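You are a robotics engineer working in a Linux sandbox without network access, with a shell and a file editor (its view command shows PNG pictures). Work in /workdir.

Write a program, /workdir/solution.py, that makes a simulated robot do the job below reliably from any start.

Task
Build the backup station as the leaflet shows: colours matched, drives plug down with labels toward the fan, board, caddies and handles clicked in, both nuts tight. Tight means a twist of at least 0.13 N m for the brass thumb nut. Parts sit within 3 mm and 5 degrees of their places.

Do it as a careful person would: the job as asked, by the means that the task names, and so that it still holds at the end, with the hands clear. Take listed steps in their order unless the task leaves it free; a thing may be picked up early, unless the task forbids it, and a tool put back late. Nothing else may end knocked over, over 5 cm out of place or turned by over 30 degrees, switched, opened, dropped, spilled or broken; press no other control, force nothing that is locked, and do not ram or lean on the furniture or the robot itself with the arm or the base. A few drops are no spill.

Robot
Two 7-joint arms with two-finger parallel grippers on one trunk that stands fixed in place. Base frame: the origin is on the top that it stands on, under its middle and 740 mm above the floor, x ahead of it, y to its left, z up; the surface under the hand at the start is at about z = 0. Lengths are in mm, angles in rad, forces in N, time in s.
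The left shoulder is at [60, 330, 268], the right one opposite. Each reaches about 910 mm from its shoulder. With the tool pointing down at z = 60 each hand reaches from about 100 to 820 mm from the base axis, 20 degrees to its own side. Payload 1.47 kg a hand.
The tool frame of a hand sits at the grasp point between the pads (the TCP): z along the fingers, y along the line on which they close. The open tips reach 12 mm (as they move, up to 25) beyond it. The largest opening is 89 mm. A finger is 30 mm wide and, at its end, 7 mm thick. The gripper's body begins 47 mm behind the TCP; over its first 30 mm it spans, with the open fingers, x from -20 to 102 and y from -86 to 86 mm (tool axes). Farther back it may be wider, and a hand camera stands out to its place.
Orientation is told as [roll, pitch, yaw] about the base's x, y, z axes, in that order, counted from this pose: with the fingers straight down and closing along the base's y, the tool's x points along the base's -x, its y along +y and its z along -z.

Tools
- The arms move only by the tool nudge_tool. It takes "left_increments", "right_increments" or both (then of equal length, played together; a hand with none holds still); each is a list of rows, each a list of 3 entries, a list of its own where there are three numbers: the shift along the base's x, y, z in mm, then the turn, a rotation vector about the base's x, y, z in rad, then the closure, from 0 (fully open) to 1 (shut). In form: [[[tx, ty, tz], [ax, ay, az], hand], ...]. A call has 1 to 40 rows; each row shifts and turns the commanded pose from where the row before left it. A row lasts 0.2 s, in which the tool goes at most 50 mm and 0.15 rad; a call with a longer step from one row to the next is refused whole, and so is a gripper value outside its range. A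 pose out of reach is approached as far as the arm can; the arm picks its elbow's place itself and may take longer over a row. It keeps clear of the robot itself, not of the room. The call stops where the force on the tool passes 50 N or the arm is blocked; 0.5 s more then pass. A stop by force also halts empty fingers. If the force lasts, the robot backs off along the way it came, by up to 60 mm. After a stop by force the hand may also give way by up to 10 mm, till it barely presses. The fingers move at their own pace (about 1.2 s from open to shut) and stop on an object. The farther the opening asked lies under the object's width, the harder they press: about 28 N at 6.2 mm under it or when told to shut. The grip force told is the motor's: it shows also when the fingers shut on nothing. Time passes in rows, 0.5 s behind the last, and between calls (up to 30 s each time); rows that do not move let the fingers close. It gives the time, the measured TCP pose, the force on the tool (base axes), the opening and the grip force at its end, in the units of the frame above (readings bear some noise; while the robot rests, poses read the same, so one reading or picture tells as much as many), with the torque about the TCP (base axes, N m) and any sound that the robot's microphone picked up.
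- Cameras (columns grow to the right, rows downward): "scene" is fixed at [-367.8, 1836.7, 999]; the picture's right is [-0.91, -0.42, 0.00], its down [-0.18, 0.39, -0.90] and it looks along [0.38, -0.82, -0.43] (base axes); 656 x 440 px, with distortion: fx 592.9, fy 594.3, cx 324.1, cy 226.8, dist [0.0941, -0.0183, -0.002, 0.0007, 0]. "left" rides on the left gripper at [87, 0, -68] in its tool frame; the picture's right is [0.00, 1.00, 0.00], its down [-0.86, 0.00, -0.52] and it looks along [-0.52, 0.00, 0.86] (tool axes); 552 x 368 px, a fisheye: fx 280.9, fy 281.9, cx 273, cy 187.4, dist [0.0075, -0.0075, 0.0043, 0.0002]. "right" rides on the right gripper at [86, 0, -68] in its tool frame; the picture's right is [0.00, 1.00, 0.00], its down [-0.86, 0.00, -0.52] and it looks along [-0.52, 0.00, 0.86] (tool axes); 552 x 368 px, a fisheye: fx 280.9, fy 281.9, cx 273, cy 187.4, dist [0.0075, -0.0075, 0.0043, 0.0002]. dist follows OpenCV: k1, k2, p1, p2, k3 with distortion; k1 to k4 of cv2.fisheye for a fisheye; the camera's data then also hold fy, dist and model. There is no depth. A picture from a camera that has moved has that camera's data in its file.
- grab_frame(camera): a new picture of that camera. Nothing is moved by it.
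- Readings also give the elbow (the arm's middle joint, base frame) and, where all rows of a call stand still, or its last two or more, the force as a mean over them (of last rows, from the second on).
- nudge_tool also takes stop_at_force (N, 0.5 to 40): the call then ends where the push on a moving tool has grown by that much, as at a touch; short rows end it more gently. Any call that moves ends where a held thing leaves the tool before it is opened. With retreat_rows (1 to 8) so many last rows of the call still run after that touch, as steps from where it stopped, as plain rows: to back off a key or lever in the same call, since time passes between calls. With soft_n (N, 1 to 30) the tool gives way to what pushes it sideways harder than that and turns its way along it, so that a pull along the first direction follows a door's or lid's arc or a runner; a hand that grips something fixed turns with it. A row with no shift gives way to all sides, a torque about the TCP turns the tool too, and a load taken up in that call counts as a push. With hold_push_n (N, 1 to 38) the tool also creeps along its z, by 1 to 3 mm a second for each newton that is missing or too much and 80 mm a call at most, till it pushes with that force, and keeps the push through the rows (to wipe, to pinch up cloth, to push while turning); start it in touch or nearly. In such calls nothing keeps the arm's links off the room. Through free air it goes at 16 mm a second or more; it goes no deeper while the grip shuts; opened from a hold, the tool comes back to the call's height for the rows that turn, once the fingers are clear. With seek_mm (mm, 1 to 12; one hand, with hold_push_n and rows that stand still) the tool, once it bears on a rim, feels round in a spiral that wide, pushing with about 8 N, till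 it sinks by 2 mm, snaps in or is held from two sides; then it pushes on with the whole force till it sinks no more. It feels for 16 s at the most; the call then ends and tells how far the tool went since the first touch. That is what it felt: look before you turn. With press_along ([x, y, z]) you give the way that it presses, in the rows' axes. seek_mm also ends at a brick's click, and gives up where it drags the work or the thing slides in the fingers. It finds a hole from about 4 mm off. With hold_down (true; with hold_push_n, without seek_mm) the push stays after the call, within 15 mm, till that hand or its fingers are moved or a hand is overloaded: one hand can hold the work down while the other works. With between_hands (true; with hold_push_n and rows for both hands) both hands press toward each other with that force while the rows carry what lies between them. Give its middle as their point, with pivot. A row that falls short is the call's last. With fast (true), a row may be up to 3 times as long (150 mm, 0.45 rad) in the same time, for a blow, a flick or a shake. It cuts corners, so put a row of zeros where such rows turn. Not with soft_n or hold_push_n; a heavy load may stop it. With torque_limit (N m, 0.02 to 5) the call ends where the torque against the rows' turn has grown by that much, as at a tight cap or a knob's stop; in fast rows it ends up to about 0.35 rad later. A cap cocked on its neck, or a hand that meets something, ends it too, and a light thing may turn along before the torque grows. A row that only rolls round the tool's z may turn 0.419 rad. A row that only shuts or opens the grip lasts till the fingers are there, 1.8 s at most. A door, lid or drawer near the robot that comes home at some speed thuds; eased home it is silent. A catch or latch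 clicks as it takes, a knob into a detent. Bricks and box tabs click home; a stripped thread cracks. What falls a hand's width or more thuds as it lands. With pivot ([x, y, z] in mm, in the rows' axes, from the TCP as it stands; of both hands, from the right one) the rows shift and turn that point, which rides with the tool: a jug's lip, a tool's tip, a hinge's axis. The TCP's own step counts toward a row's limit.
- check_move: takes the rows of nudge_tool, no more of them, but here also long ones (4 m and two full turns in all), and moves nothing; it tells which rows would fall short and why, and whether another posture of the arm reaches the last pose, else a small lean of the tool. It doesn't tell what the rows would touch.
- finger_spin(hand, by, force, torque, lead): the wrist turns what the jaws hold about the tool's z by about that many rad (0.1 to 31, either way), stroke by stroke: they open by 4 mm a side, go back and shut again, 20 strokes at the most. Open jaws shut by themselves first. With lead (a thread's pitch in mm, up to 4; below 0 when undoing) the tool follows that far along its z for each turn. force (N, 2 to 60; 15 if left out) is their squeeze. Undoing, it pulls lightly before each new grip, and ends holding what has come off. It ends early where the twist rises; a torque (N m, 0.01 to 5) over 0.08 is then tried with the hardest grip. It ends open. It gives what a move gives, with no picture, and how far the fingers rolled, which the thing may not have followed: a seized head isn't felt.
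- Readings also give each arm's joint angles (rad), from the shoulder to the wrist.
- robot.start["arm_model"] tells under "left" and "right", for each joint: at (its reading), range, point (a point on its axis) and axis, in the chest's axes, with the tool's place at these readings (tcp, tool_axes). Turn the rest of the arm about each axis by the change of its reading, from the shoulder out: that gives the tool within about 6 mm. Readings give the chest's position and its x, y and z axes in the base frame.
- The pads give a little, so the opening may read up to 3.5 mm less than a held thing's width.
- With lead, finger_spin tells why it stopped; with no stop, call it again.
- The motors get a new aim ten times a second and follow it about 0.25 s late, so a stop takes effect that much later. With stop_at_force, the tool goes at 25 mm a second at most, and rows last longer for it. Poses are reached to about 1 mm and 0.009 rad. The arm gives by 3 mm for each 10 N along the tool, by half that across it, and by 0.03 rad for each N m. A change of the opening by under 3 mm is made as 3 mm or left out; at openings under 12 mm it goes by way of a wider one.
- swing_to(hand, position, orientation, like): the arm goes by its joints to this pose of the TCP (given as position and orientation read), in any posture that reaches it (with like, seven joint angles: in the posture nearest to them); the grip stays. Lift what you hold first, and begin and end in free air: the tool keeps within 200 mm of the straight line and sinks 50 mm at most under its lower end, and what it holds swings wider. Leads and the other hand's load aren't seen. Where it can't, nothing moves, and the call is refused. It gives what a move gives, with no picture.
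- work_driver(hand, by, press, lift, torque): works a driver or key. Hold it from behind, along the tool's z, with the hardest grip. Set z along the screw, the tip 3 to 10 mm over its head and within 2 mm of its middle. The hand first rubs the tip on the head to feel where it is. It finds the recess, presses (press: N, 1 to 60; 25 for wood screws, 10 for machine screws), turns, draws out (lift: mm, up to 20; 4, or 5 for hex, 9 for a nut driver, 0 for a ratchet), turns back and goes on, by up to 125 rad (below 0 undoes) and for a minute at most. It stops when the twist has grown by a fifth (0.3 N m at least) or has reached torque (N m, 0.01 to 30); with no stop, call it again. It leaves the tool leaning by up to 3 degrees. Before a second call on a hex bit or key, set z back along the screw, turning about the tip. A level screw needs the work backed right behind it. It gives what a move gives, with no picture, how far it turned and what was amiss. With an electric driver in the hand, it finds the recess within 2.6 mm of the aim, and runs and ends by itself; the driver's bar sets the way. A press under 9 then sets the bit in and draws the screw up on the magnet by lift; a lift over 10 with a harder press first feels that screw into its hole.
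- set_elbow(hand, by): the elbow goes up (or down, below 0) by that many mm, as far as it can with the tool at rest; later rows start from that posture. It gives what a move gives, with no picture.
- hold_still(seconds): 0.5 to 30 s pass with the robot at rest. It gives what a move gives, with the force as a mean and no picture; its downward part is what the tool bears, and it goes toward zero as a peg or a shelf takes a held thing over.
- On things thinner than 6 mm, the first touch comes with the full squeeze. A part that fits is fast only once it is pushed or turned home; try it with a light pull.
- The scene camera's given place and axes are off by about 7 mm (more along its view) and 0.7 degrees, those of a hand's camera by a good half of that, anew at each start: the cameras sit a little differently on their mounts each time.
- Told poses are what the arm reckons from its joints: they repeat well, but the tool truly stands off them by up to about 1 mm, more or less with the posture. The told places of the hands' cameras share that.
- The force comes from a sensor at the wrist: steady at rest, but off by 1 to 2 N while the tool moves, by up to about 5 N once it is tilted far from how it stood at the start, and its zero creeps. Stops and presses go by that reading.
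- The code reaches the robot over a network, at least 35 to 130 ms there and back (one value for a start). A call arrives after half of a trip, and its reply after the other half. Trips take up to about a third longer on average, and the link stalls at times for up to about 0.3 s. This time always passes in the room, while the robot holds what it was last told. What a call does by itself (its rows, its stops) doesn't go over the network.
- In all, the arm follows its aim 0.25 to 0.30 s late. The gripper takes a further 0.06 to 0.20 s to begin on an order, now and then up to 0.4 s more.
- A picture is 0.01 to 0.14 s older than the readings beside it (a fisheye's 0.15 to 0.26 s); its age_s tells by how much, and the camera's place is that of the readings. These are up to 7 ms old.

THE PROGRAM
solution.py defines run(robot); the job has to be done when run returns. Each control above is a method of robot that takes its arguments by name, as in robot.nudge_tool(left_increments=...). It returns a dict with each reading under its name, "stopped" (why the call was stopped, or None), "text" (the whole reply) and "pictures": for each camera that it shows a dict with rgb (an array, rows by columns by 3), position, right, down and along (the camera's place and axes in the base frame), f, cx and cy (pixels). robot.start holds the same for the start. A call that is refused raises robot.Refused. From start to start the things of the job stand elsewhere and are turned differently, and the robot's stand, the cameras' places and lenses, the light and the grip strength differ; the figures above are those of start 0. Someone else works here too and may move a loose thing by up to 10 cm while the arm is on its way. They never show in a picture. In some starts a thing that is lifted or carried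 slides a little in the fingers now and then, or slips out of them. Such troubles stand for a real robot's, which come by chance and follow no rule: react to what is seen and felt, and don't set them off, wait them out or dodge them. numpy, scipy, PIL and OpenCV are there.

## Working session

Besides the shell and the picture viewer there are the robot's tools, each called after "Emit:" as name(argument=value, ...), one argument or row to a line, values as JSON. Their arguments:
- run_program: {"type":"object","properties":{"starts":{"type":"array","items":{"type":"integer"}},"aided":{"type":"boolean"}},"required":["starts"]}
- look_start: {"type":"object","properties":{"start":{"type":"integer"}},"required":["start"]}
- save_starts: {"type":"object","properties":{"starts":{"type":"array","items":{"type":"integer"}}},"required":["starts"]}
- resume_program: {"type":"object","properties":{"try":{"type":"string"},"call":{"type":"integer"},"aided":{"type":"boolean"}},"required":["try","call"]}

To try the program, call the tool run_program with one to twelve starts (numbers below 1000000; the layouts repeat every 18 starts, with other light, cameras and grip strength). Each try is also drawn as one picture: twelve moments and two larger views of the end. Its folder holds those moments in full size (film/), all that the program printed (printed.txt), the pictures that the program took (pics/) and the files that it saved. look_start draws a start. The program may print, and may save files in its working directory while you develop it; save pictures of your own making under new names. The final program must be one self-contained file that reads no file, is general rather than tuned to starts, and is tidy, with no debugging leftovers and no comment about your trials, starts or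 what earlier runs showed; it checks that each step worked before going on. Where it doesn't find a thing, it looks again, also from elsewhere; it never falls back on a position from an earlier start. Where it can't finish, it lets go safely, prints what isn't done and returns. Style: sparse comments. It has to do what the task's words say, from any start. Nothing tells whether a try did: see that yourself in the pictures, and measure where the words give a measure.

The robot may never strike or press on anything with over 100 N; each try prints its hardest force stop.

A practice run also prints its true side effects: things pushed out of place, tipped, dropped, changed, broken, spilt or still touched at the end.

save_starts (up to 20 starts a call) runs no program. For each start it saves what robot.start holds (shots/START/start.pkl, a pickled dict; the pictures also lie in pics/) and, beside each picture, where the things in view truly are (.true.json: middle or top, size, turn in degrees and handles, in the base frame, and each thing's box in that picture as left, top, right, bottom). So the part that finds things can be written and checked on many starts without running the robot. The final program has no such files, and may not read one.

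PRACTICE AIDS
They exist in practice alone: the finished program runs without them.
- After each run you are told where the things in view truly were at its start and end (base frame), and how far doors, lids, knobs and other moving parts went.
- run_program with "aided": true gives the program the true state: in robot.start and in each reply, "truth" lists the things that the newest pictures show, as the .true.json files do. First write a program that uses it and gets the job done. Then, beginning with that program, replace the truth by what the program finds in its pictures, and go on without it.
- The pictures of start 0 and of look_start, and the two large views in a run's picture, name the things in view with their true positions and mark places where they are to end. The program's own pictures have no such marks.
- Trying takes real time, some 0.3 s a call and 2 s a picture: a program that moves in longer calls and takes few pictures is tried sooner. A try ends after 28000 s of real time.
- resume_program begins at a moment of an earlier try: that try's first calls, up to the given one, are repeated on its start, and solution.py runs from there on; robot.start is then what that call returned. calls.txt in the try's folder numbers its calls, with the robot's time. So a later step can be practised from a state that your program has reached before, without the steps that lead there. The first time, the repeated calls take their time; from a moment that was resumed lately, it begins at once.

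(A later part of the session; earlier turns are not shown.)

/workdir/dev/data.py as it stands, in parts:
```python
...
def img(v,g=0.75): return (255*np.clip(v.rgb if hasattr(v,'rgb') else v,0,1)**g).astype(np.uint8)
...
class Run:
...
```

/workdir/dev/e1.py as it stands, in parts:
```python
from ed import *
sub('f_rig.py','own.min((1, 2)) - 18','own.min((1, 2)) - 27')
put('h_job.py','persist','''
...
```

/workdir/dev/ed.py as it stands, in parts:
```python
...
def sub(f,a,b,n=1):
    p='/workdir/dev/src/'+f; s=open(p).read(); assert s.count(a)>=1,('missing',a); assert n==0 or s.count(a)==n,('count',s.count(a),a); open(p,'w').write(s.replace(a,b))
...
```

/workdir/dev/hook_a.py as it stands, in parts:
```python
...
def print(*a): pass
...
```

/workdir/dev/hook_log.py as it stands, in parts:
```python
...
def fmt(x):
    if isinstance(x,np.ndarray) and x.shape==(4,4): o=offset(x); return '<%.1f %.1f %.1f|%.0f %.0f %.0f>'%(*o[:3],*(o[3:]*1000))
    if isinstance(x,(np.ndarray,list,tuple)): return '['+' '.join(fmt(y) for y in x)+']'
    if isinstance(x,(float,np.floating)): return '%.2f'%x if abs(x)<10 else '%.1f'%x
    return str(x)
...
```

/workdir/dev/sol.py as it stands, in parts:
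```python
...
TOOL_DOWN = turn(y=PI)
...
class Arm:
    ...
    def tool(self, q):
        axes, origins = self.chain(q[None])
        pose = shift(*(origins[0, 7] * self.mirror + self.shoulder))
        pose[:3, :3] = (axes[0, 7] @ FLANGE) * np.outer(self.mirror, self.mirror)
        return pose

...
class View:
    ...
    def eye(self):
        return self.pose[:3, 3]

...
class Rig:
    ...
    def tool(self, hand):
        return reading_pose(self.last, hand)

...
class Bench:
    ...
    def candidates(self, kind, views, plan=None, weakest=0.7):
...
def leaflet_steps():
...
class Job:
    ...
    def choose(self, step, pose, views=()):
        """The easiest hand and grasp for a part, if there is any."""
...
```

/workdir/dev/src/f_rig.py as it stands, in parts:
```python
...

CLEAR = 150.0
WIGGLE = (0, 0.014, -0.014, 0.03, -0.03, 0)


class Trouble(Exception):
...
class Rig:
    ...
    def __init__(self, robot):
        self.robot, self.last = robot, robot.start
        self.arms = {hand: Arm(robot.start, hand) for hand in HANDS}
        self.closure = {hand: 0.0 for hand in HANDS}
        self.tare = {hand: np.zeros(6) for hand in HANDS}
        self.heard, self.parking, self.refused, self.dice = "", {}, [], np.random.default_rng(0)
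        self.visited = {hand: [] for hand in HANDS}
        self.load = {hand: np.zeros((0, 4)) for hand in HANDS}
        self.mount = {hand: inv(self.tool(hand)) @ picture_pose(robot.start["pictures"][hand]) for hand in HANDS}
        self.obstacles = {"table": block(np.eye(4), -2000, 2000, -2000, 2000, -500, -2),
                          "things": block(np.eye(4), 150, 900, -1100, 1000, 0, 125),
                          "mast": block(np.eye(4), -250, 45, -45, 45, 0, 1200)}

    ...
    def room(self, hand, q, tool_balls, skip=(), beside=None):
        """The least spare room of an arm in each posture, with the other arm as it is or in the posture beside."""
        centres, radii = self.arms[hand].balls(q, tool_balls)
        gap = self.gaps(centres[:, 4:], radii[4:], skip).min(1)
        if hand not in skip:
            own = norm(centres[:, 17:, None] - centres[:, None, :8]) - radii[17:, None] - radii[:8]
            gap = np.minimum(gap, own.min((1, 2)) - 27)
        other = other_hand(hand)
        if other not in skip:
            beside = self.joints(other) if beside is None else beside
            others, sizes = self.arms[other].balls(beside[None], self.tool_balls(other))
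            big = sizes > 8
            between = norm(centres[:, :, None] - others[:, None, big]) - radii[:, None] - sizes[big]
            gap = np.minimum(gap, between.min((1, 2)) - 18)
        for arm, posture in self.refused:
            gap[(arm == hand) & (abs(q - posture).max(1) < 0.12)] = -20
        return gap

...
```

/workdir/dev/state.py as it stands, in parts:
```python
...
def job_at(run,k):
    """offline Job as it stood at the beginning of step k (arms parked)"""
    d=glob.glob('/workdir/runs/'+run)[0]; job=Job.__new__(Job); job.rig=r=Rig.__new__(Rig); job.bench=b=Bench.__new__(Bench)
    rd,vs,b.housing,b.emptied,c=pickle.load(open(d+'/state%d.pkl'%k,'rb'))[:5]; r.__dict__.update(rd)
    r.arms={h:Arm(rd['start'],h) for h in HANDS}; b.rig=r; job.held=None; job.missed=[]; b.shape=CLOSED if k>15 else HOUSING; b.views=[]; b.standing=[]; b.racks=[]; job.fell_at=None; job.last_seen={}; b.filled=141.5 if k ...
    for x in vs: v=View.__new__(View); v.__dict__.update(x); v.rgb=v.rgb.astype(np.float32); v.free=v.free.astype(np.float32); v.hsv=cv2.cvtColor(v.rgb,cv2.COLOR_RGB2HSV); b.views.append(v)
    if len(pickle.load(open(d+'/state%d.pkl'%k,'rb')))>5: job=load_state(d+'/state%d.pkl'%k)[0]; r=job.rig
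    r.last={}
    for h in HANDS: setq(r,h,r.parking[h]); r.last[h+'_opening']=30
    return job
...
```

Emit:
run_program(
  starts=[162,163,164,165,166,167,168,169,170,171,173,175],
)

```text
start 162: the program ran to its end; ended at 1745 s after 978 calls; force stops 0; side effects: none; picture: runs/027_start162/film.png
truly, at the start (base frame, mm): backup station housing middle [458.0, -16.0, 68.0], turned -98.0 degrees; backup drive middle [498.0, 317.0, 56.0], turned -94.0 degrees; backup drive middle [495.0, 279.0, 56.0], turned 86.0 degrees; backup drive middle [493.0, 241.0, 56.0], turned 86.0 degrees; backup drive middle [490.0, 204.0, 56.0], turned -94.0 degrees; case fan middle [487.0, 160.0, 46.0], turned -94.0 degrees; dust filter middle [384.0, -446.0, 55.0], turned -87.0 degrees; station lid middle [270.0, -6.0, 21.0], turned 24.0 degrees; red caddy middle [376.0, -278.0, 52.0], turned -87.0 degrees; red caddy handle middle [651.0, 238.0, 8.0], turned -12.0 degrees; yellow caddy middle [381.0, -367.0, 52.0], turned -87.0 degrees; yellow caddy handle middle [305.0, 356.0, 8.0], turned -132.0 degrees; green caddy middle [374.0, -233.0, 52.0], turned -87.0 degrees; green caddy handle middle [363.0, 141.0, 8.0], turned 107.0 degrees; blue caddy middle [378.0, -323.0, 52.0], turned -87.0 degrees; blue caddy handle middle [249.0, 212.0, 8.0], turned -137.0 degrees
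truly, at the end (base frame, mm): backup station housing middle [457.0, -16.0, 68.0], turned -98.0 degrees; station lid middle [457.0, -16.0, 121.0], turned 81.0 degrees; brass thumb nut middle [442.0, -119.0, 131.0], turned 134.0 degrees; brass thumb nut middle [472.0, 87.0, 131.0], turned -74.0 degrees; caddy rack middle [379.0, -341.0, 13.0], turned -87.0 degrees; locking pin middle [407.0, 501.0, 14.0], turned -97.0 degrees; locking pin middle [411.0, 541.0, 14.0], turned -97.0 degrees; white thermal switch middle [416.0, 581.0, 20.0], turned -97.0 degrees; white contact bridge middle [479.0, 493.0, 20.0], turned -97.0 degrees; blue contact bridge middle [484.0, 532.0, 20.0], turned -97.0 degrees; contact block middle [458.0, 556.0, 8.0], turned -97.0 degrees; yellow fuse middle [421.0, 621.0, 20.0], turned -97.0 degrees; red contact bridge middle [489.0, 572.0, 20.0], turned -97.0 degrees; white contact bridge middle [493.0, 612.0, 20.0], turned -97.0 degrees; drive rack middle [492.0, 237.0, 13.0], turned -94.0 degrees

start 163: the program ran to its end; ended at 1784 s after 975 calls; force stops 0; side effects: none; picture: runs/027_start163/film.png
truly, at the start (base frame, mm): backup station housing middle [476.0, 3.0, 68.0], turned -91.0 degrees; backup drive middle [491.0, 325.0, 56.0], turned -94.0 degrees; backup drive middle [489.0, 287.0, 56.0], turned 86.0 degrees; backup drive middle [486.0, 249.0, 56.0], turned 86.0 degrees; backup drive middle [483.0, 211.0, 56.0], turned -94.0 degrees; case fan middle [480.0, 167.0, 46.0], turned -94.0 degrees; dust filter middle [388.0, -412.0, 55.0], turned -93.0 degrees; station lid middle [297.0, 10.0, 21.0], turned -92.0 degrees; red caddy middle [396.0, -243.0, 52.0], turned -93.0 degrees; red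 caddy handle middle [369.0, 267.0, 10.0], turned -76.0 degrees; yellow caddy middle [392.0, -333.0, 52.0], turned -93.0 degrees; yellow caddy handle middle [258.0, 356.0, 8.0], turned -89.0 degrees; green caddy middle [398.0, -199.0, 52.0], turned -93.0 degrees; green caddy handle middle [337.0, 171.0, 10.0], turned -124.0 degrees; blue caddy middle [394.0, -288.0, 52.0], turned -93.0 degrees; blue caddy handle middle [204.0, 239.0, 8.0], turned 160.0 degrees
truly, at the end (base frame, mm): backup station housing middle [475.0, 2.0, 68.0], turned -91.0 degrees; station lid middle [474.0, 2.0, 121.0], turned -91.0 degrees; brass thumb nut middle [472.0, -102.0, 131.0], turned -111.0 degrees; brass thumb nut middle [477.0, 106.0, 131.0], turned -33.0 degrees; locking pin middle [351.0, 511.0, 14.0], turned -93.0 degrees; caddy rack middle [393.0, -306.0, 13.0], turned -93.0 degrees; locking pin middle [353.0, 551.0, 14.0], turned -93.0 degrees; white contact bridge middle [424.0, 507.0, 20.0], turned -93.0 degrees; white thermal switch middle [355.0, 591.0, 20.0], turned -93.0 degrees; blue contact bridge middle [426.0, 547.0, 20.0], turned -93.0 degrees; contact block middle [399.0, 568.0, 8.0], turned -93.0 degrees; red contact bridge middle [428.0, 587.0, 20.0], turned -93.0 degrees; yellow fuse middle [357.0, 631.0, 20.0], turned -93.0 degrees; white contact bridge middle [430.0, 627.0, 20.0], turned -93.0 degrees; drive rack middle [486.0, 245.0, 13.0], turned -94.0 degrees

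start 164: the program ran to its end; ended at 1736 s after 967 calls; force stops 0; side effects: none; picture: runs/027_start164/film.png
truly, at the start (base frame, mm): backup station housing middle [418.0, -93.0, 68.0], turned -106.0 degrees; backup drive middle [519.0, 235.0, 56.0], turned -99.0 degrees; backup drive middle [513.0, 197.0, 56.0], turned 81.0 degrees; backup drive middle [507.0, 160.0, 56.0], turned 81.0 degrees; backup drive middle [502.0, 122.0, 56.0], turned -99.0 degrees; case fan middle [495.0, 79.0, 46.0], turned -99.0 degrees; dust filter middle [356.0, -470.0, 55.0], turned -99.0 degrees; station lid middle [177.0, -114.0, 21.0], turned -146.0 degrees; red caddy middle [382.0, -303.0, 52.0], turned -99.0 degrees; red caddy handle middle [225.0, 40.0, 8.0], turned 107.0 degrees; yellow caddy middle [368.0, -392.0, 52.0], turned -99.0 degrees; yellow caddy handle middle [359.0, 283.0, 10.0], turned -97.0 degrees; green caddy middle [389.0, -259.0, 52.0], turned -99.0 degrees; green caddy handle middle [297.0, 140.0, 8.0], turned -7.0 degrees; blue caddy middle [375.0, -348.0, 52.0], turned -99.0 degrees; blue caddy handle middle [371.0, 72.0, 8.0], turned 163.0 degrees
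truly, at the end (base frame, mm): backup station housing middle [418.0, -93.0, 68.0], turned -106.0 degrees; station lid middle [418.0, -93.0, 121.0], turned -107.0 degrees; brass thumb nut middle [448.0, 6.0, 131.0], turned -150.0 degrees; brass thumb nut middle [389.0, -193.0, 131.0], turned 106.0 degrees; caddy rack middle [372.0, -365.0, 13.0], turned -99.0 degrees; locking pin middle [437.0, 435.0, 14.0], turned -104.0 degrees; locking pin middle [446.0, 474.0, 14.0], turned -104.0 degrees; white thermal switch middle [456.0, 513.0, 20.0], turned -104.0 degrees; yellow fuse middle [466.0, 552.0, 20.0], turned -104.0 degrees; white contact bridge middle [507.0, 418.0, 20.0], turned -104.0 degrees; blue contact bridge middle [517.0, 456.0, 20.0], turned -104.0 degrees; contact block middle [495.0, 483.0, 8.0], turned -104.0 degrees; red contact bridge middle [527.0, 495.0, 20.0], turned -104.0 degrees; white contact bridge middle [536.0, 534.0, 20.0], turned -104.0 degrees

start 165: the program ran to its end; ended at 1762 s after 980 calls; force stops 0; side effects: none; picture: runs/027_start165/film.png
truly, at the start (base frame, mm): backup station housing middle [426.0, 80.0, 68.0], turned -73.0 degrees; backup drive middle [418.0, 429.0, 56.0], turned -88.0 degrees; backup drive middle [419.0, 391.0, 56.0], turned 92.0 degrees; backup drive middle [420.0, 353.0, 56.0], turned 92.0 degrees; backup drive middle [421.0, 315.0, 56.0], turned -88.0 degrees; case fan middle [423.0, 271.0, 46.0], turned -88.0 degrees; dust filter middle [501.0, -325.0, 55.0], turned -68.0 degrees; station lid middle [210.0, -4.0, 21.0], turned -134.0 degrees; red caddy middle [438.0, -168.0, 52.0], turned -68.0 degrees; red caddy handle middle [525.0, 229.0, 8.0], turned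 -171.0 degrees; yellow caddy middle [472.0, -252.0, 52.0], turned -68.0 degrees; yellow caddy handle middle [148.0, 218.0, 8.0], turned 127.0 degrees; green caddy middle [421.0, -127.0, 52.0], turned -68.0 degrees; green caddy handle middle [465.0, 567.0, 8.0], turned 60.0 degrees; blue caddy middle [455.0, -210.0, 52.0], turned -68.0 degrees; blue caddy handle middle [272.0, 212.0, 8.0], turned -70.0 degrees
truly, at the end (base frame, mm): backup station housing middle [425.0, 80.0, 68.0], turned -73.0 degrees; station lid middle [425.0, 80.0, 121.0], turned -73.0 degrees; brass thumb nut middle [455.0, -20.0, 131.0], turned -10.0 degrees; brass thumb nut middle [396.0, 179.0, 131.0], turned 59.0 degrees; locking pin middle [289.0, 588.0, 14.0], turned -83.0 degrees; drive rack middle [420.0, 349.0, 13.0], turned -88.0 degrees; white contact bridge middle [362.0, 596.0, 20.0], turned -83.0 degrees; caddy rack middle [462.0, -227.0, 13.0], turned -68.0 degrees; locking pin middle [285.0, 627.0, 14.0], turned -83.0 degrees; blue contact bridge middle [357.0, 636.0, 20.0], turned -83.0 degrees; white thermal switch middle [280.0, 667.0, 20.0], turned -83.0 degrees; contact block middle [327.0, 653.0, 8.0], turned -83.0 degrees; red contact bridge middle [352.0, 676.0, 20.0], turned -83.0 degrees; yellow fuse middle [275.0, 707.0, 20.0], turned -83.0 degrees; white contact bridge middle [348.0, 716.0, 20.0], turned -83.0 degrees

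start 166: the program ran to its end; ended at 1653 s after 911 calls; force stops 0; side effects: none; picture: runs/027_start166/film.png
truly, at the start (base frame, mm): backup station housing middle [481.0, -20.0, 68.0], turned -103.0 degrees; backup drive middle [481.0, 312.0, 56.0], turned -94.0 degrees; backup drive middle [478.0, 274.0, 56.0], turned 86.0 degrees; backup drive middle [475.0, 236.0, 56.0], turned 86.0 degrees; backup drive middle [473.0, 198.0, 56.0], turned -94.0 degrees; case fan middle [470.0, 154.0, 46.0], turned -94.0 degrees; dust filter middle [331.0, -425.0, 55.0], turned -103.0 degrees; station lid middle [290.0, 35.0, 21.0], turned 87.0 degrees; red caddy middle [368.0, -260.0, 52.0], turned -103.0 degrees; red caddy handle middle [195.0, 230.0, 8.0], turned -172.0 degrees; yellow caddy middle [348.0, -348.0, 52.0], turned -103.0 degrees; yellow caddy handle middle [244.0, 350.0, 8.0], turned -173.0 degrees; green caddy middle [378.0, -216.0, 52.0], turned -103.0 degrees; green caddy handle middle [359.0, 219.0, 10.0], turned -95.0 degrees; blue caddy middle [358.0, -304.0, 52.0], turned -103.0 degrees; blue caddy handle middle [360.0, 276.0, 10.0], turned -79.0 degrees
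truly, at the end (base frame, mm): backup station housing middle [481.0, -20.0, 68.0], turned -103.0 degrees; station lid middle [481.0, -20.0, 121.0], turned 77.0 degrees; brass thumb nut middle [457.0, -121.0, 131.0], turned -40.0 degrees; brass thumb nut middle [504.0, 81.0, 131.0], turned -25.0 degrees; caddy rack middle [354.0, -322.0, 13.0], turned -103.0 degrees; locking pin middle [367.0, 502.0, 14.0], turned -92.0 degrees; locking pin middle [368.0, 542.0, 14.0], turned -92.0 degrees; white contact bridge middle [440.0, 499.0, 20.0], turned -92.0 degrees; white thermal switch middle [370.0, 582.0, 20.0], turned -92.0 degrees; blue contact bridge middle [441.0, 539.0, 20.0], turned -92.0 degrees; contact block middle [414.0, 560.0, 8.0], turned -92.0 degrees; yellow fuse middle [371.0, 622.0, 20.0], turned -92.0 degrees; red contact bridge middle [443.0, 579.0, 20.0], turned -92.0 degrees; white contact bridge middle [444.0, 619.0, 20.0], turned -92.0 degrees; drive rack middle [475.0, 232.0, 13.0], turned -94.0 degrees

start 167: the program ran to its end; ended at 1695 s after 898 calls; force stops 0; side effects: none; picture: runs/027_start167/film.png
truly, at the start (base frame, mm): backup station housing middle [462.0, -34.0, 68.0], turned -98.0 degrees; backup drive middle [527.0, 304.0, 56.0], turned -99.0 degrees; backup drive middle [520.0, 266.0, 56.0], turned 81.0 degrees; backup drive middle [514.0, 229.0, 56.0], turned 81.0 degrees; backup drive middle [508.0, 192.0, 56.0], turned -99.0 degrees; case fan middle [501.0, 148.0, 46.0], turned -99.0 degrees; dust filter middle [415.0, -473.0, 55.0], turned -99.0 degrees; station lid middle [284.0, -24.0, 21.0], turned 119.0 degrees; red caddy middle [440.0, -306.0, 52.0], turned -99.0 degrees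; red caddy handle middle [390.0, 162.0, 8.0], turned -165.0 degrees; yellow caddy middle [426.0, -395.0, 52.0], turned -99.0 degrees; yellow caddy handle middle [220.0, 227.0, 8.0], turned 154.0 degrees; green caddy middle [446.0, -261.0, 52.0], turned -99.0 degrees; green caddy handle middle [302.0, 142.0, 8.0], turned -120.0 degrees; blue caddy middle [433.0, -350.0, 52.0], turned -99.0 degrees; blue caddy handle middle [373.0, 295.0, 8.0], turned 45.0 degrees
truly, at the end (base frame, mm): backup station housing middle [462.0, -34.0, 68.0], turned -98.0 degrees; station lid middle [462.0, -34.0, 121.0], turned 82.0 degrees; brass thumb nut middle [448.0, -137.0, 131.0], turned 126.0 degrees; brass thumb nut middle [476.0, 69.0, 131.0], turned 90.0 degrees; locking pin middle [409.0, 471.0, 14.0], turned -96.0 degrees; locking pin middle [413.0, 510.0, 14.0], turned -96.0 degrees; caddy rack middle [430.0, -368.0, 13.0], turned -99.0 degrees; white thermal switch middle [417.0, 550.0, 20.0], turned -96.0 degrees; white contact bridge middle [482.0, 463.0, 20.0], turned -96.0 degrees; yellow fuse middle [422.0, 590.0, 20.0], turned -96.0 degrees; blue contact bridge middle [486.0, 503.0, 20.0], turned -96.0 degrees; contact block middle [460.0, 525.0, 8.0], turned -96.0 degrees; red contact bridge middle [490.0, 542.0, 20.0], turned -96.0 degrees; white contact bridge middle [494.0, 582.0, 20.0], turned -96.0 degrees

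start 168: the program ran to its end; ended at 1835 s after 1022 calls; force stops 0; side effects: none; picture: runs/027_start168/film.png
truly, at the start (base frame, mm): backup station housing middle [434.0, 38.0, 68.0], turned -96.0 degrees; backup drive middle [431.0, 376.0, 56.0], turned -80.0 degrees; backup drive middle [437.0, 339.0, 56.0], turned 100.0 degrees; backup drive middle [443.0, 301.0, 56.0], turned 100.0 degrees; backup drive middle [450.0, 264.0, 56.0], turned -80.0 degrees; case fan middle [457.0, 220.0, 46.0], turned -80.0 degrees; dust filter middle [483.0, -383.0, 55.0], turned -78.0 degrees; station lid middle [197.0, 15.0, 21.0], turned -79.0 degrees; red caddy middle [447.0, -218.0, 52.0], turned -78.0 degrees; red caddy handle middle [292.0, 9.0, 8.0], turned -7.0 degrees; yellow caddy middle [466.0, -306.0, 52.0], turned -78.0 degrees; yellow caddy handle middle [172.0, 350.0, 8.0], turned 164.0 degrees; green caddy middle [438.0, -174.0, 52.0], turned -78.0 degrees; green caddy handle middle [327.0, 267.0, 8.0], turned -154.0 degrees; blue caddy middle [457.0, -262.0, 52.0], turned -78.0 degrees; blue caddy handle middle [183.0, 226.0, 8.0], turned 73.0 degrees
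truly, at the end (base frame, mm): backup station housing middle [434.0, 38.0, 68.0], turned -96.0 degrees; station lid middle [434.0, 38.0, 121.0], turned -96.0 degrees; brass thumb nut middle [422.0, -65.0, 131.0], turned -171.0 degrees; brass thumb nut middle [445.0, 141.0, 131.0], turned 6.0 degrees; white contact bridge middle [386.0, 521.0, 20.0], turned -87.0 degrees; blue contact bridge middle [384.0, 561.0, 20.0], turned -87.0 degrees; white thermal switch middle [309.0, 597.0, 20.0], turned -87.0 degrees; contact block middle [355.0, 580.0, 8.0], turned -87.0 degrees; red contact bridge middle [382.0, 601.0, 20.0], turned -87.0 degrees; caddy rack middle [460.0, -280.0, 13.0], turned -78.0 degrees; yellow fuse middle [307.0, 637.0, 20.0], turned -87.0 degrees; drive rack middle [444.0, 297.0, 13.0], turned -80.0 degrees; white contact bridge middle [380.0, 641.0, 20.0], turned -87.0 degrees

start 169: the program ran to its end; ended at 1921 s after 1075 calls; force stops 0; side effects: none; picture: runs/027_start169/film.png
truly, at the start (base frame, mm): backup station housing middle [390.0, -96.0, 68.0], turned -92.0 degrees; backup drive middle [474.0, 274.0, 56.0], turned -104.0 degrees; backup drive middle [465.0, 237.0, 56.0], turned 76.0 degrees; backup drive middle [455.0, 201.0, 56.0], turned 76.0 degrees; backup drive middle [446.0, 164.0, 56.0], turned -104.0 degrees; case fan middle [435.0, 121.0, 46.0], turned -104.0 degrees; dust filter middle [323.0, -455.0, 55.0], turned -100.0 degrees; station lid middle [204.0, 99.0, 21.0], turned 165.0 degrees; red caddy middle [351.0, -289.0, 52.0], turned -100.0 degrees; red caddy handle middle [262.0, -121.0, 8.0], turned -153.0 degrees; yellow caddy middle [336.0, -377.0, 52.0], turned -100.0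 degrees; yellow caddy handle middle [278.0, 189.0, 10.0], turned -132.0 degrees; green caddy middle [359.0, -244.0, 52.0], turned -100.0 degrees; green caddy handle middle [235.0, 330.0, 8.0], turned 93.0 degrees; blue caddy middle [344.0, -333.0, 52.0], turned -100.0 degrees; blue caddy handle middle [311.0, 241.0, 10.0], turned -105.0 degrees
truly, at the end (base frame, mm): backup station housing middle [391.0, -96.0, 68.0], turned -92.0 degrees; station lid middle [391.0, -97.0, 121.0], turned 87.0 degrees; brass thumb nut middle [395.0, 8.0, 131.0], turned 72.0 degrees; brass thumb nut middle [386.0, -200.0, 131.0], turned -64.0 degrees; locking pin middle [358.0, 458.0, 14.0], turned -100.0 degrees; locking pin middle [365.0, 497.0, 14.0], turned -100.0 degrees; caddy rack middle [340.0, -351.0, 13.0], turned -100.0 degrees; white thermal switch middle [371.0, 537.0, 20.0], turned -100.0 degrees; white contact bridge middle [430.0, 446.0, 20.0], turned -100.0 degrees; blue contact bridge middle [436.0, 485.0, 20.0], turned -100.0 degrees; contact block middle [412.0, 509.0, 8.0], turned -100.0 degrees; yellow fuse middle [378.0, 576.0, 20.0], turned -100.0 degrees; red contact bridge middle [443.0, 524.0, 20.0], turned -100.0 degrees; white contact bridge middle [450.0, 564.0, 20.0], turned -100.0 degrees; drive rack middle [454.0, 197.0, 13.0], turned -104.0 degrees

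start 170: the program ran to its end; ended at 1794 s after 1006 calls; force stops 0; side effects: none; picture: runs/027_start170/film.png
truly, at the start (base frame, mm): backup station housing middle [451.0, -8.0, 68.0], turned -91.0 degrees; backup drive middle [482.0, 325.0, 56.0], turned -96.0 degrees; backup drive middle [478.0, 287.0, 56.0], turned 84.0 degrees; backup drive middle [475.0, 249.0, 56.0], turned 84.0 degrees; backup drive middle [471.0, 211.0, 56.0], turned -96.0 degrees; case fan middle [466.0, 167.0, 46.0], turned -96.0 degrees; dust filter middle [475.0, -433.0, 55.0], turned -84.0 degrees; station lid middle [324.0, -21.0, 21.0], turned -99.0 degrees; red caddy middle [457.0, -265.0, 52.0], turned -84.0 degrees; red caddy handle middle [187.0, 100.0, 8.0], turned -26.0 degrees; yellow caddy middle [467.0, -354.0, 52.0], turned -84.0 degrees; yellow caddy handle middle [332.0, 192.0, 8.0], turned 4.0 degrees; green caddy middle [452.0, -220.0, 52.0], turned -84.0 degrees; green caddy handle middle [563.0, 160.0, 8.0], turned -18.0 degrees; blue caddy middle [462.0, -310.0, 52.0], turned -84.0 degrees; blue caddy handle middle [291.0, 351.0, 8.0], turned 123.0 degrees
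truly, at the end (base frame, mm): backup station housing middle [451.0, -8.0, 68.0], turned -92.0 degrees; station lid middle [452.0, -7.0, 121.0], turned -92.0 degrees; brass thumb nut middle [454.0, 96.0, 131.0], turned 73.0 degrees; brass thumb nut middle [448.0, -112.0, 131.0], turned -45.0 degrees; locking pin middle [394.0, 517.0, 14.0], turned -94.0 degrees; locking pin middle [397.0, 557.0, 14.0], turned -94.0 degrees; caddy rack middle [464.0, -328.0, 13.0], turned -84.0 degrees; white contact bridge middle [467.0, 512.0, 20.0], turned -94.0 degrees; white thermal switch middle [400.0, 597.0, 20.0], turned -94.0 degrees; blue contact bridge middle [470.0, 552.0, 20.0], turned -94.0 degrees; contact block middle [443.0, 574.0, 8.0], turned -94.0 degrees; yellow fuse middle [402.0, 637.0, 20.0], turned -94.0 degrees; red contact bridge middle [473.0, 592.0, 20.0], turned -94.0 degrees; drive rack middle [474.0, 245.0, 13.0], turned -96.0 degrees; white contact bridge middle [475.0, 632.0, 20.0], turned -94.0 degrees

start 171: the program ran to its end; ended at 1872 s after 1334 calls; force stops 0; side effects: none; picture: runs/027_start171/film.png
truly, at the start (base frame, mm): backup station housing middle [473.0, -23.0, 68.0], turned 99.0 degrees; backup drive middle [522.0, 310.0, 56.0], turned -88.0 degrees; backup drive middle [523.0, 272.0, 56.0], turned 92.0 degrees; backup drive middle [525.0, 234.0, 56.0], turned 92.0 degrees; backup drive middle [526.0, 196.0, 56.0], turned -88.0 degrees; case fan middle [528.0, 153.0, 46.0], turned -88.0 degrees; dust filter middle [439.0, -401.0, 55.0], turned -72.0 degrees; station lid middle [214.0, -42.0, 21.0], turned -104.0 degrees; red caddy middle [388.0, -240.0, 52.0], turned -72.0 degrees;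 red caddy handle middle [261.0, 226.0, 8.0], turned 65.0 degrees; yellow caddy middle [415.0, -326.0, 52.0], turned -72.0 degrees; yellow caddy handle middle [325.0, 150.0, 8.0], turned 106.0 degrees; green caddy middle [374.0, -197.0, 52.0], turned -72.0 degrees; green caddy handle middle [174.0, 315.0, 8.0], turned 139.0 degrees; blue caddy middle [402.0, -283.0, 52.0], turned -72.0 degrees; blue caddy handle middle [367.0, 252.0, 8.0], turned 104.0 degrees
truly, at the end (base frame, mm): backup station housing middle [473.0, -23.0, 68.0], turned 99.0 degrees; backup drive middle [468.0, 8.0, 64.0], turned 99.0 degrees; backup drive middle [480.0, -75.0, 64.0], turned 99.0 degrees; backup drive middle [476.0, -47.0, 64.0], turned 99.0 degrees; backup drive middle [471.0, -20.0, 64.0], turned 99.0 degrees; case fan middle [463.0, 37.0, 64.0], turned -81.0 degrees; dust filter middle [459.0, 59.0, 59.0], turned -81.0 degrees; station lid middle [214.0, -42.0, 21.0], turned -104.0 degrees; red caddy middle [481.0, -75.0, 56.0], turned -81.0 degrees; red caddy handle middle [261.0, 226.0, 8.0], turned 65.0 degrees; yellow caddy middle [476.0, -47.0, 56.0], turned -81.0 degrees; yellow caddy handle middle [325.0, 150.0, 8.0], turned 106.0 degrees; green caddy middle [472.0, -20.0, 56.0], turned -81.0 degrees; green caddy handle middle [174.0, 315.0, 8.0], turned 139.0 degrees; blue caddy middle [467.0, 8.0, 56.0], turned -81.0 degrees; blue caddy handle middle [467.0, 8.0, 112.0], turned 99.0 degrees

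start 173: the program ran to its end; ended at 1785 s after 978 calls; force stops 0; side effects: none; picture: runs/027_start173/film.png
truly, at the start (base frame, mm): backup station housing middle [433.0, -309.0, 68.0], turned -86.0 degrees; backup drive middle [442.0, 70.0, 56.0], turned -85.0 degrees; backup drive middle [446.0, 32.0, 56.0], turned 95.0 degrees; backup drive middle [449.0, -6.0, 56.0], turned 95.0 degrees; backup drive middle [453.0, -43.0, 56.0], turned -85.0 degrees; case fan middle [457.0, -87.0, 46.0], turned -85.0 degrees; dust filter middle [483.0, -695.0, 55.0], turned -88.0 degrees; station lid middle [269.0, -451.0, 21.0], turned 105.0 degrees; red caddy middle [477.0, -526.0, 52.0], turned -88.0 degrees; red caddy handle middle [190.0, -42.0, 8.0], turned -10.0 degrees; yellow caddy middle [480.0, -616.0, 52.0], turned -88.0 degrees; yellow caddy handle middle [128.0, -60.0, 8.0], turned 151.0 degrees; green caddy middle [476.0, -481.0, 52.0], turned -88.0 degrees; green caddy handle middle [286.0, -247.0, 8.0], turned -96.0 degrees; blue caddy middle [479.0, -571.0, 52.0], turned -88.0 degrees; blue caddy handle middle [333.0, 10.0, 8.0], turned 167.0 degrees
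truly, at the end (base frame, mm): backup station housing middle [432.0, -309.0, 68.0], turned -86.0 degrees; station lid middle [432.0, -308.0, 121.0], turned 94.0 degrees; brass thumb nut middle [425.0, -205.0, 131.0], turned 146.0 degrees; brass thumb nut middle [439.0, -413.0, 131.0], turned 95.0 degrees; yellow fuse middle [286.0, 325.0, 20.0], turned -88.0 degrees; white contact bridge middle [359.0, 328.0, 20.0], turned -88.0 degrees; battery shell middle [337.0, 547.0, 21.0], turned -88.0 degrees; white thermal switch middle [288.0, 285.0, 20.0], turned -88.0 degrees; battery lid middle [217.0, 542.0, 7.0], turned -86.0 degrees; red contact bridge middle [361.0, 288.0, 20.0], turned -88.0 degrees; locking pin middle [290.0, 245.0, 14.0], turned -88.0 degrees; contact block middle [334.0, 267.0, 8.0], turned -88.0 degrees; blue contact bridge middle [363.0, 248.0, 20.0], turned -88.0 degrees; board holder middle [442.0, 552.0, 6.0], turned -88.0 degrees; locking pin middle [291.0, 205.0, 14.0], turned -88.0 degrees; white contact bridge middle [364.0, 208.0, 20.0], turned -88.0 degrees

start 175: the program ran to its end; ended at 1618 s after 919 calls; force stops 0; side effects: none; picture: runs/027_start175/film.png
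truly, at the start (base frame, mm): backup station housing middle [478.0, -301.0, 68.0], turned -70.0 degrees; backup drive middle [432.0, 24.0, 56.0], turned -82.0 degrees; backup drive middle [438.0, -14.0, 56.0], turned 98.0 degrees; backup drive middle [443.0, -52.0, 56.0], turned 98.0 degrees; backup drive middle [449.0, -89.0, 56.0], turned -82.0 degrees; case fan middle [455.0, -133.0, 46.0], turned -82.0 degrees; dust filter middle [497.0, -668.0, 55.0], turned -87.0 degrees; station lid middle [303.0, -415.0, 21.0], turned -112.0 degrees; red caddy middle [487.0, -499.0, 52.0], turned -87.0 degrees; red caddy handle middle [372.0, 178.0, 8.0], turned 105.0 degrees; yellow caddy middle [492.0, -589.0, 52.0], turned -87.0 degrees; yellow caddy handle middle [269.0, 59.0, 8.0], turned -91.0 degrees; green caddy middle [485.0, -454.0, 52.0], turned -87.0 degrees; green caddy handle middle [289.0, -158.0, 8.0], turned 91.0 degrees; blue caddy middle [490.0, -544.0, 52.0], turned -87.0 degrees; blue caddy handle middle [313.0, 112.0, 8.0], turned -93.0 degrees
truly, at the end (base frame, mm): backup station housing middle [478.0, -301.0, 68.0], turned -70.0 degrees; station lid middle [478.0, -301.0, 121.0], turned -71.0 degrees; brass thumb nut middle [513.0, -399.0, 131.0], turned -69.0 degrees; brass thumb nut middle [443.0, -203.0, 131.0], turned 101.0 degrees; yellow fuse middle [321.0, 350.0, 20.0], turned -87.0 degrees; white thermal switch middle [323.0, 310.0, 20.0], turned -87.0 degrees; white contact bridge middle [393.0, 354.0, 20.0], turned -87.0 degrees; red contact bridge middle [396.0, 314.0, 20.0], turned -87.0 degrees; locking pin middle [325.0, 270.0, 14.0], turned -87.0 degrees; battery lid middle [249.0, 567.0, 7.0], turned -85.0 degrees; battery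 shell middle [368.0, 573.0, 21.0], turned -87.0 degrees; contact block middle [369.0, 293.0, 8.0], turned -87.0 degrees; blue contact bridge middle [398.0, 274.0, 20.0], turned -87.0 degrees; locking pin middle [327.0, 230.0, 14.0], turned -87.0 degrees; white contact bridge middle [400.0, 234.0, 20.0], turned -87.0 degrees; caddy rack middle [491.0, -562.0, 13.0], turned -87.0 degrees
```

```bash
cd /workdir/dev; ./sm 027; ./st 027_start171 'blue handle' | head -90
```

```text
162: red caddy : the force on the tool changed by as much as w;ALL DONE; stuck 0
163: ALL DONE; stuck 0
164: ALL DONE; stuck 1
165: ALL DONE; stuck 0
166: ALL DONE; stuck 0
167: ALL DONE; stuck 0
168: ALL DONE; stuck 3
169: green handle : the force on the tool changed by as much as w;ALL DONE; stuck 0
170: blue handle : the held thing left the tool; the commanded p;ALL DONE; stuck 2
171: 8 green handle : it was not found within reach;FAILED Traceback; stuck 0
173: ALL DONE; stuck 1
175: red caddy : the force on the tool changed by as much as w;ALL DONE; stuck 2
c541 p80 == blue handle 
c541 p80 candidates [[0.49 [369.6 243.4]]]
c541 p80 choice 0.64 [left True 0.0]
c545 p81 close left - 0.58 1.0 <369.4 242.0 7.4|-1384 1086 1384>
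c548 p82 close left - 0.46 0.98 <369.6 241.9 7.3|-1384 1086 1384>
c554 p82 trim <-0.7 -0.2 -0.1|3 -2 3>
c555 p82 taken 851.6 78.8 <0.6 -0.0 0.3|0 4 -0>
c561 p83 offered <-1.0 0.1 -0.6|-2 32 -1>
c564 p84 offered <-0.2 -0.6 -1.4|-0 -19 -0>
c566 p84 taken 870.1 14.8 <0.5 0.0 -0.1|0 -2 0>
c572 p85 in hand 0.77 <-0.2 -0.0 -0.1|1 -2 -0>
c575 p86 in hand 0.76 <-0.3 -0.0 -0.1|4 -5 -1>
c575 p86 housing 0.64 <1.5 0.0 -0.6|0 -0 5>
c578 p87 in hand 0.77 <-0.3 -0.0 -0.1|5 -6 -1>
c578 p87 housing 0.66 <-0.3 0.1 -0.8|-1 1 -2>
c583 p87 trim <0.3 -0.9 0.7|-6 1 1>
c585 p87 bore 3.72 -0.58 6 0 [0.4 0.0 0.1]
c585 p87 fed <0.6 -0.6 4.6|1 -6 -3>
c585 p87 down <0.6 -0.6 4.6|1 -6 -3> [0.4 0.0 0.1]
c592 p87 touch 1.54
c593 p87 push 13 [-0.5 -0.1 12.6] 1.34
c594 p87 ! nudge_tool {'heard': 'snap'}
c594 p87 push 25 [-1.0 -0.2 23.1] 0.24
c595 p87 proud 0.34 [0.5 0.9 2.9] snap
```

```bash
cd /workdir/dev; ./st 027_start171 'green handle' | head -50; ./st 027_start162 'red caddy' 220 | head -30; ./st 027_start175 'red caddy' 220| head -12;  ./st 027_start169 'green handle' 220| head -22
```

```text
c598 p88 == green handle 
c598 p88 candidates [[0.48 [182.9 310.0]]]
c598 p88 choice inf None
c652 p103 candidates [[0.55 [182.8 309.8]] [0.2 [186.1 294.4]]]
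c652 p103 choice inf None
c689 p115 candidates [[0.49 [181.9 309.7]]]
c689 p115 choice inf None
c689 p115 TROUBLE it was not found within reach
c694 p117 candidates [[0.49 [181.9 309.7]]]
c694 p117 choice inf None
c744 p132 candidates [[0.54 [182.8 309.7]]]
c744 p132 choice inf None
c781 p144 candidates [[0.51 [181.8 310.2]]]
c781 p144 choice inf None
c781 p144 TROUBLE it was not found within reach
c786 p146 candidates [[0.51 [181.8 310.2]]]
c786 p146 choice inf None
c835 p161 candidates [[0.54 [182.6 309.7]]]
c835 p161 choice inf None
c872 p173 candidates [[0.48 [181.8 309.7]]]
c872 p173 choice inf None
c872 p173 TROUBLE it was not found within reach
c877 p175 candidates [[0.48 [181.8 309.7]]]
c877 p175 choice inf None
c926 p190 candidates [[0.55 [182.5 309.6]]]
c926 p190 choice inf None
c963 p202 candidates [[0.49 [182.1 309.8]] [0.2 [185.8 295.1]]]
c963 p202 choice inf None
c963 p202 TROUBLE it was not found within reach
c968 p204 candidates [[0.49 [182.1 309.8]] [0.2 [185.8 295.1]]]
c968 p204 choice inf None
c1017 p219 candidates [[0.52 [182.9 309.6]]]
c1017 p219 choice inf None
c1054 p231 candidates [[0.51 [182.1 309.9]]]
c1054 p231 choice inf None
c1054 p231 TROUBLE it was not found within reach
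c1059 p233 candidates [[0.51 [182.1 309.9]]]
c1059 p233 choice inf None
c1108 p248 candidates [[0.54 [182.8 309.8]]]
c1108 p248 choice inf None
c1145 p260 candidates [[0.48 [182.2 309.8]]]
c1145 p260 choice inf None
c1145 p260 TROUBLE it was not found within reach
c1150 p262 candidates [[0.48 [182.2 309.8]]]
c1150 p262 choice inf None
c1199 p277 candidates [[0.54 [182.4 310.0]]]
c1199 p277 choice inf None
c1236 p289 candidates [[0.49 [181.9 309.6]] [0.21 [186.2 295.8]]]
c1236 p289 choice inf None
c1236 p289 TROUBLE it was not found within reach
c325 p47 == red caddy 
c325 p47 candidates [[0.41 [376.0 -277.2]] [0.23 [412.5 -275.3]]]
c325 p47 choice 1.11 [right True 0.0]
c330 p48 close right - 0.71 0.88 <375.8 -277.5 6.0|0 -1 1616>
c333 p48 trim <0.1 -0.2 0.1|1 -0 2>
c334 p48 taken 520.8 14.9 <-0.1 0.0 -0.2|-0 0 -0>
c340 p49 in hand 0.72 <-0.2 -0.2 0.1|-7 -4 5>
c343 p50 in hand 0.75 <-0.2 0.0 0.2|-7 -4 -0>
c343 p50 housing 0.77 <0.2 0.1 0.9|1 1 -2>
c346 p51 in hand 0.77 <-0.2 0.0 0.2|-7 -5 0>
c346 p51 housing 0.74 <-0.0 -0.1 0.8|1 0 -0>
c351 p51 trim <0.3 0.5 0.7|5 -2 1>
c353 p51 bore 9.26 5.46 6 0 [-0.1 0.2 -0.1]
c354 p51 fed <-0.9 1.6 77.2|-0 -9 1>
c355 p51 down <-0.4 1.2 14.4|-0 -8 3> [1.7 3.2 1.1]
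c358 p51 TROUBLE stopped in row 4 (right hand): the force on the tool changed by as much as was asked; the commanded pose now lies on the row's line, as far along as the tool got
c368 p53 touch 3.44
c370 p53 ! nudge_tool {'heard': 'snap'}
c370 p53 push 13 [0.0 0.7 12.2] 2.04
c371 p53 proud 2.14 [0.5 -0.3 2.9] snap
c527 p75 == drive in the red caddy 
c527 p75 candidates [[0.41 [499.2 317.2]] [0.37 [493.9 241.7]] [0.35 [491.8 203.8]] [0.34 [496.2 279.5]] [0.24 [528.4 296.9]]]
c527 p75 choice 0.72 [left True 0.0]
c533 p77 front [0.25 0.08]
c533 p77 choice 0.85 [left True 0.0]
c537 p78 close left - 0.91 0.57 <495.3 279.8 6.0|-1 0 1503>
c543 p78 trim <0.4 -0.3 0.6|2 -3 4>
c544 p78 taken 810.7 69.8 <-0.3 0.0 -0.4|0 3 0>
c549 p79 in hand 0.81 <0.1 0.1 1.1|-0 -0 -1>
c552 p80 in hand 0.87 <-0.1 0.0 1.3|-3 1 -2>
c297 p45 == red caddy 
c297 p45 candidates [[0.5 [487.9 -498.6]] [0.3 [522.3 -508.5]] [0.23 [458.5 -472.3]] [0.21 [490.4 -474.0]]]
c297 p45 choice 0.91 [right True 0.0]
c301 p46 close right - 0.71 0.83 <487.4 -498.9 6.0|0 -1 1624>
c306 p46 trim <-0.1 0.3 -0.3|4 1 -3>
c307 p46 taken 463.2 14.7 <-0.0 0.0 0.2|0 -1 0>
c312 p47 in hand 0.83 <-0.6 -0.0 0.3|2 1 1>
c315 p48 in hand 0.79 <-0.5 -0.0 0.4|2 -4 1>
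c315 p48 housing 0.82 <-0.2 0.1 -0.2|0 0 1>
c318 p49 in hand 0.81 <-0.8 -0.0 0.4|2 -1 2>
c318 p49 housing 0.83 <0.1 -0.1 -0.4|1 1 -1>
c323 p49 trim <-0.8 -0.6 0.3|-5 0 2>
c612 p88 == green handle 
c612 p88 candidates [[0.67 [236.5 321.8]]]
c612 p88 choice 13.1 [left False 0.0]
c616 p89 close left - 0.77 0.96 <235.7 320.8 7.5|-1256 1178 1255>
c616 p89 choice 14.7 [left False 0.0]
c622 p90 close left - 0.66 0.99 <236.1 320.4 7.5|-1249 1183 1249>
c625 p91 close left - 0.71 0.98 <236.1 320.3 7.4|-1252 1181 1251>
c627 p91 TROUBLE stopped in row 4 (left hand): the force on the tool changed by as much as was asked; the commanded pose now lies on the row's line, as far along as the tool got
c633 p93 candidates [[0.67 [236.5 321.8]]]
c633 p93 choice 2.12 [left True 0.0]
c638 p94 close left - 0.12 0.01 <229.0 329.9 7.5|-1308 1142 1308>
c643 p95 candidates [[0.51 [182.5 347.9]]]
c643 p95 choice 17.9 [left False 0.0]
c647 p96 close left - 0.68 0.93 <183.6 348.2 7.5|-1244 1186 1243>
c647 p96 choice 26.2 [left False 0.0]
c651 p97 close left - 0.72 0.96 <183.2 348.4 7.5|-1246 1185 1245>
c654 p98 close left - 0.6 0.94 <182.8 348.1 7.4|-1232 1193 1231>
c660 p98 trim <0.2 -0.1 0.5|2 0 1>
c661 p98 taken 977.9 7.9 <-0.2 0.0 -0.5|0 -0 0>
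c670 p100 choice 3.77 [right True 0.0]
c670 p100 relocate <260.0 -20.0 0.0|0 0 -1571> -0.48 -0.48 0.0
c677 p100 candidates [[0.57 [236.5 321.8]]]
```

```bash
cd /workdir/dev; grep -n -A3 -E '^ *(625|626|627|628)\b' ../runs/027_start169/calls.txt | cut -c1-260 | head -12; cat > t2.py <<'E'
from state import *
R=Run('027_start169'); ims=[img(R[i],0.8) for i in (90,91,92,94)]
for i in (90,91,92,94): print(fmt(R[i].tool@TOOL_DOWN),R[i].opening)
cv2.imwrite('/tmp/a.png',np.vstack([np.hstack(ims[:2]),np.hstack(ims[2:])]))
E
./py t2.py; grep -v done ../runs/027_start169/printed.txt | head
```

```text
625:625 919.9 s grab_frame
626:626 921.7 s nudge_tool
627:627 923.1 s nudge_tool
628:628 925.2 s hold_still
629-629 929.2 s nudge_tool
630-630 930.2 s hold_still
631-631 930.3 s grab_frame
<221.5 335.4 176.3|152 10 -3073> 22.1
<232.2 336.5 81.2|156 -2 -3082> 22.1
<235.9 335.4 175.9|154 9 -3084> 22.1
<235.6 329.9 162.3|-2 1 1627> 88.8
```

View /tmp/a.png

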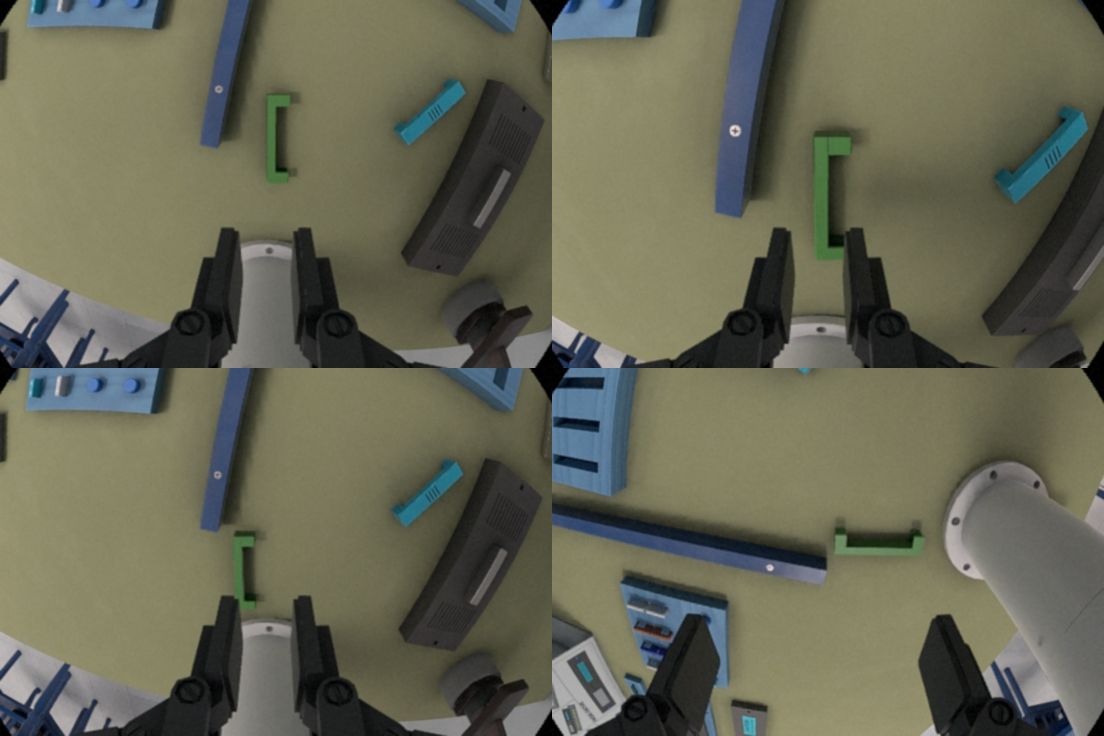

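```bash
cd /workdir/dev; cat > e.py <<'E'
from ed import *
sub('f_rig.py',"own.min((1, 2)) - 27)","own.min((1, 2)) - self.berth)")
sub('f_rig.py','''        self.heard, self.parking, self.refused, self.dice = "", {}, [], np.random.default_rng(0)
''','''        self.heard, self.parking, self.refused, self.dice = "", {}, [], np.random.default_rng(0)
        self.berth = BERTHS[0]
''')
sub('f_rig.py','''CLEAR = 150.0
''','''CLEAR = 150.0
# how far a hand stays from its own arm's base: as a rule, and where it cannot otherwise reach a part
BERTHS = (27, 20, 13)
''')
E
./py e.py; ./mk hook_log.py hook_a.py; sed -i 's/r.dice=np.random.default_rng(0)$/r.dice=np.random.default_rng(0)/; s/^    r.last={}$/    r.last={}; r.berth=27/' state.py; cat > t2.py <<'E'
from state import *
import time
job=job_at('027_start171',12); r=job.rig; b=job.bench; st=leaflet_steps()[12]
pose=b.candidates(st.kind,b.views)[0]
for berth in (27,23,20,16,13):
    r.berth=berth; t=time.time(); c=job.choose(st,pose); print(berth,time.time()-t, c and fmt(pose@c[1].pose@TOOL_DOWN))
r.berth=27
print(r.parking)
q0=r.parking['left'].copy()
for d in (0.5,1.0,1.5,-0.5,-1,-1.5):
    r.parking['left']=q0+np.eye(7)[0]*d; print(d,fmt(r.arms['left'].tool(r.parking['left']))); c=job.choose(st,pose); print(c and fmt(pose@c[1].pose@TOOL_DOWN))
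E
./py t2.py; cat feas.py
```

```text
  candidates [[0.48 [182.9 310.1]]]
  choice inf None
27 1.895249605178833 None
  choice inf None
23 1.9014344215393066 None
  choice 14.1 [left False 0.00]
20 1.5383527278900146 <174.8 324.4 30.4|-679 -313 -2194>
  choice 4.68 [left True 2.00]
16 0.23665452003479004 <183.3 309.7 17.9|0 -0 2436>
  choice 4.68 [left True 2.00]
13 0.23262476921081543 <183.3 309.7 17.9|0 -0 2436>
{'left': array([-0.41, -0.76,  0.  ,  2.29,  0.  ,  1.61, -0.41]), 'right': array([-0.24, -0.83,  0.06,  2.32,  0.04,  1.64, -0.2 ])}
0.5 <309.2 306.7 360.0|3044 -777 0>
  choice inf None
None
1.0 <267.5 190.1 360.0|2757 -1506 -0>
  choice inf None
None
1.5 <175.0 107.7 360.0|2299 -2141 -0>
  choice inf None
None
-0.5 <214.3 527.3 360.0|3044 777 0>
  choice inf None
None
-1 <100.8 577.1 360.0|2757 1506 0>
  choice inf None
None
-1.5 <-22.6 566.5 360.0|2299 2141 0>
  choice inf None
None
from data import *
from fake import Fake
import sys
sol.note=sol.trace=sol.record=lambda *a:None
S=leaflet_steps()
def mkjob(i):
    f=Fake(i); j=Job(f); H=tpose(get(i,'backup station housing')[0]); j.bench.place_housing(H); j.rig.obstacles.update(find_leaflet(j.bench.views,H)); return j
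if __name__=='__main__':
  for i in map(int,sys.argv[1:]):
    j=mkjob(i); o=[]; t=time.time()
    def show(n,s,p):
        c=j.choose(s,p) or j.choose(s,p,False)
        o.append(n+':'+('NONE' if not c else c[0][0]+('' if c[2] else '*w%d,%.1f'%(c[1].width,(p@c[1].pose)[2,0]))))
    for x in truth(i):
        n=x['name']; P=tpose(x)
        if 'handle' in n:
            s=STEPS[n.replace(' caddy','')]
            for k in ((1,3) if x['centre'][2]<9 else (0,2)): show(n[0]+str(k),s,P@turn(z=PI/2*(x['size'][0]>x['size'][1]))@HANDLE_RESTS[k])
        elif 'lid' in n: show('L',STEPS['lid'],P@turn(z=PI/2))
        elif n=='backup drive':
            for y in EDGES: show('D',S[7],P@shift(z=6)@turn(z=y))
        elif n=='dust filter':
            show('F',S[1],P@shift(z=6))
            for y in EDGES: show('B',S[0],P@shift(-36,0,6)@turn(z=y))
    print(i,'leaflet' in j.rig.obstacles,' '.join(o),'%.0fs'%(time.time()-t),flush=True)
```

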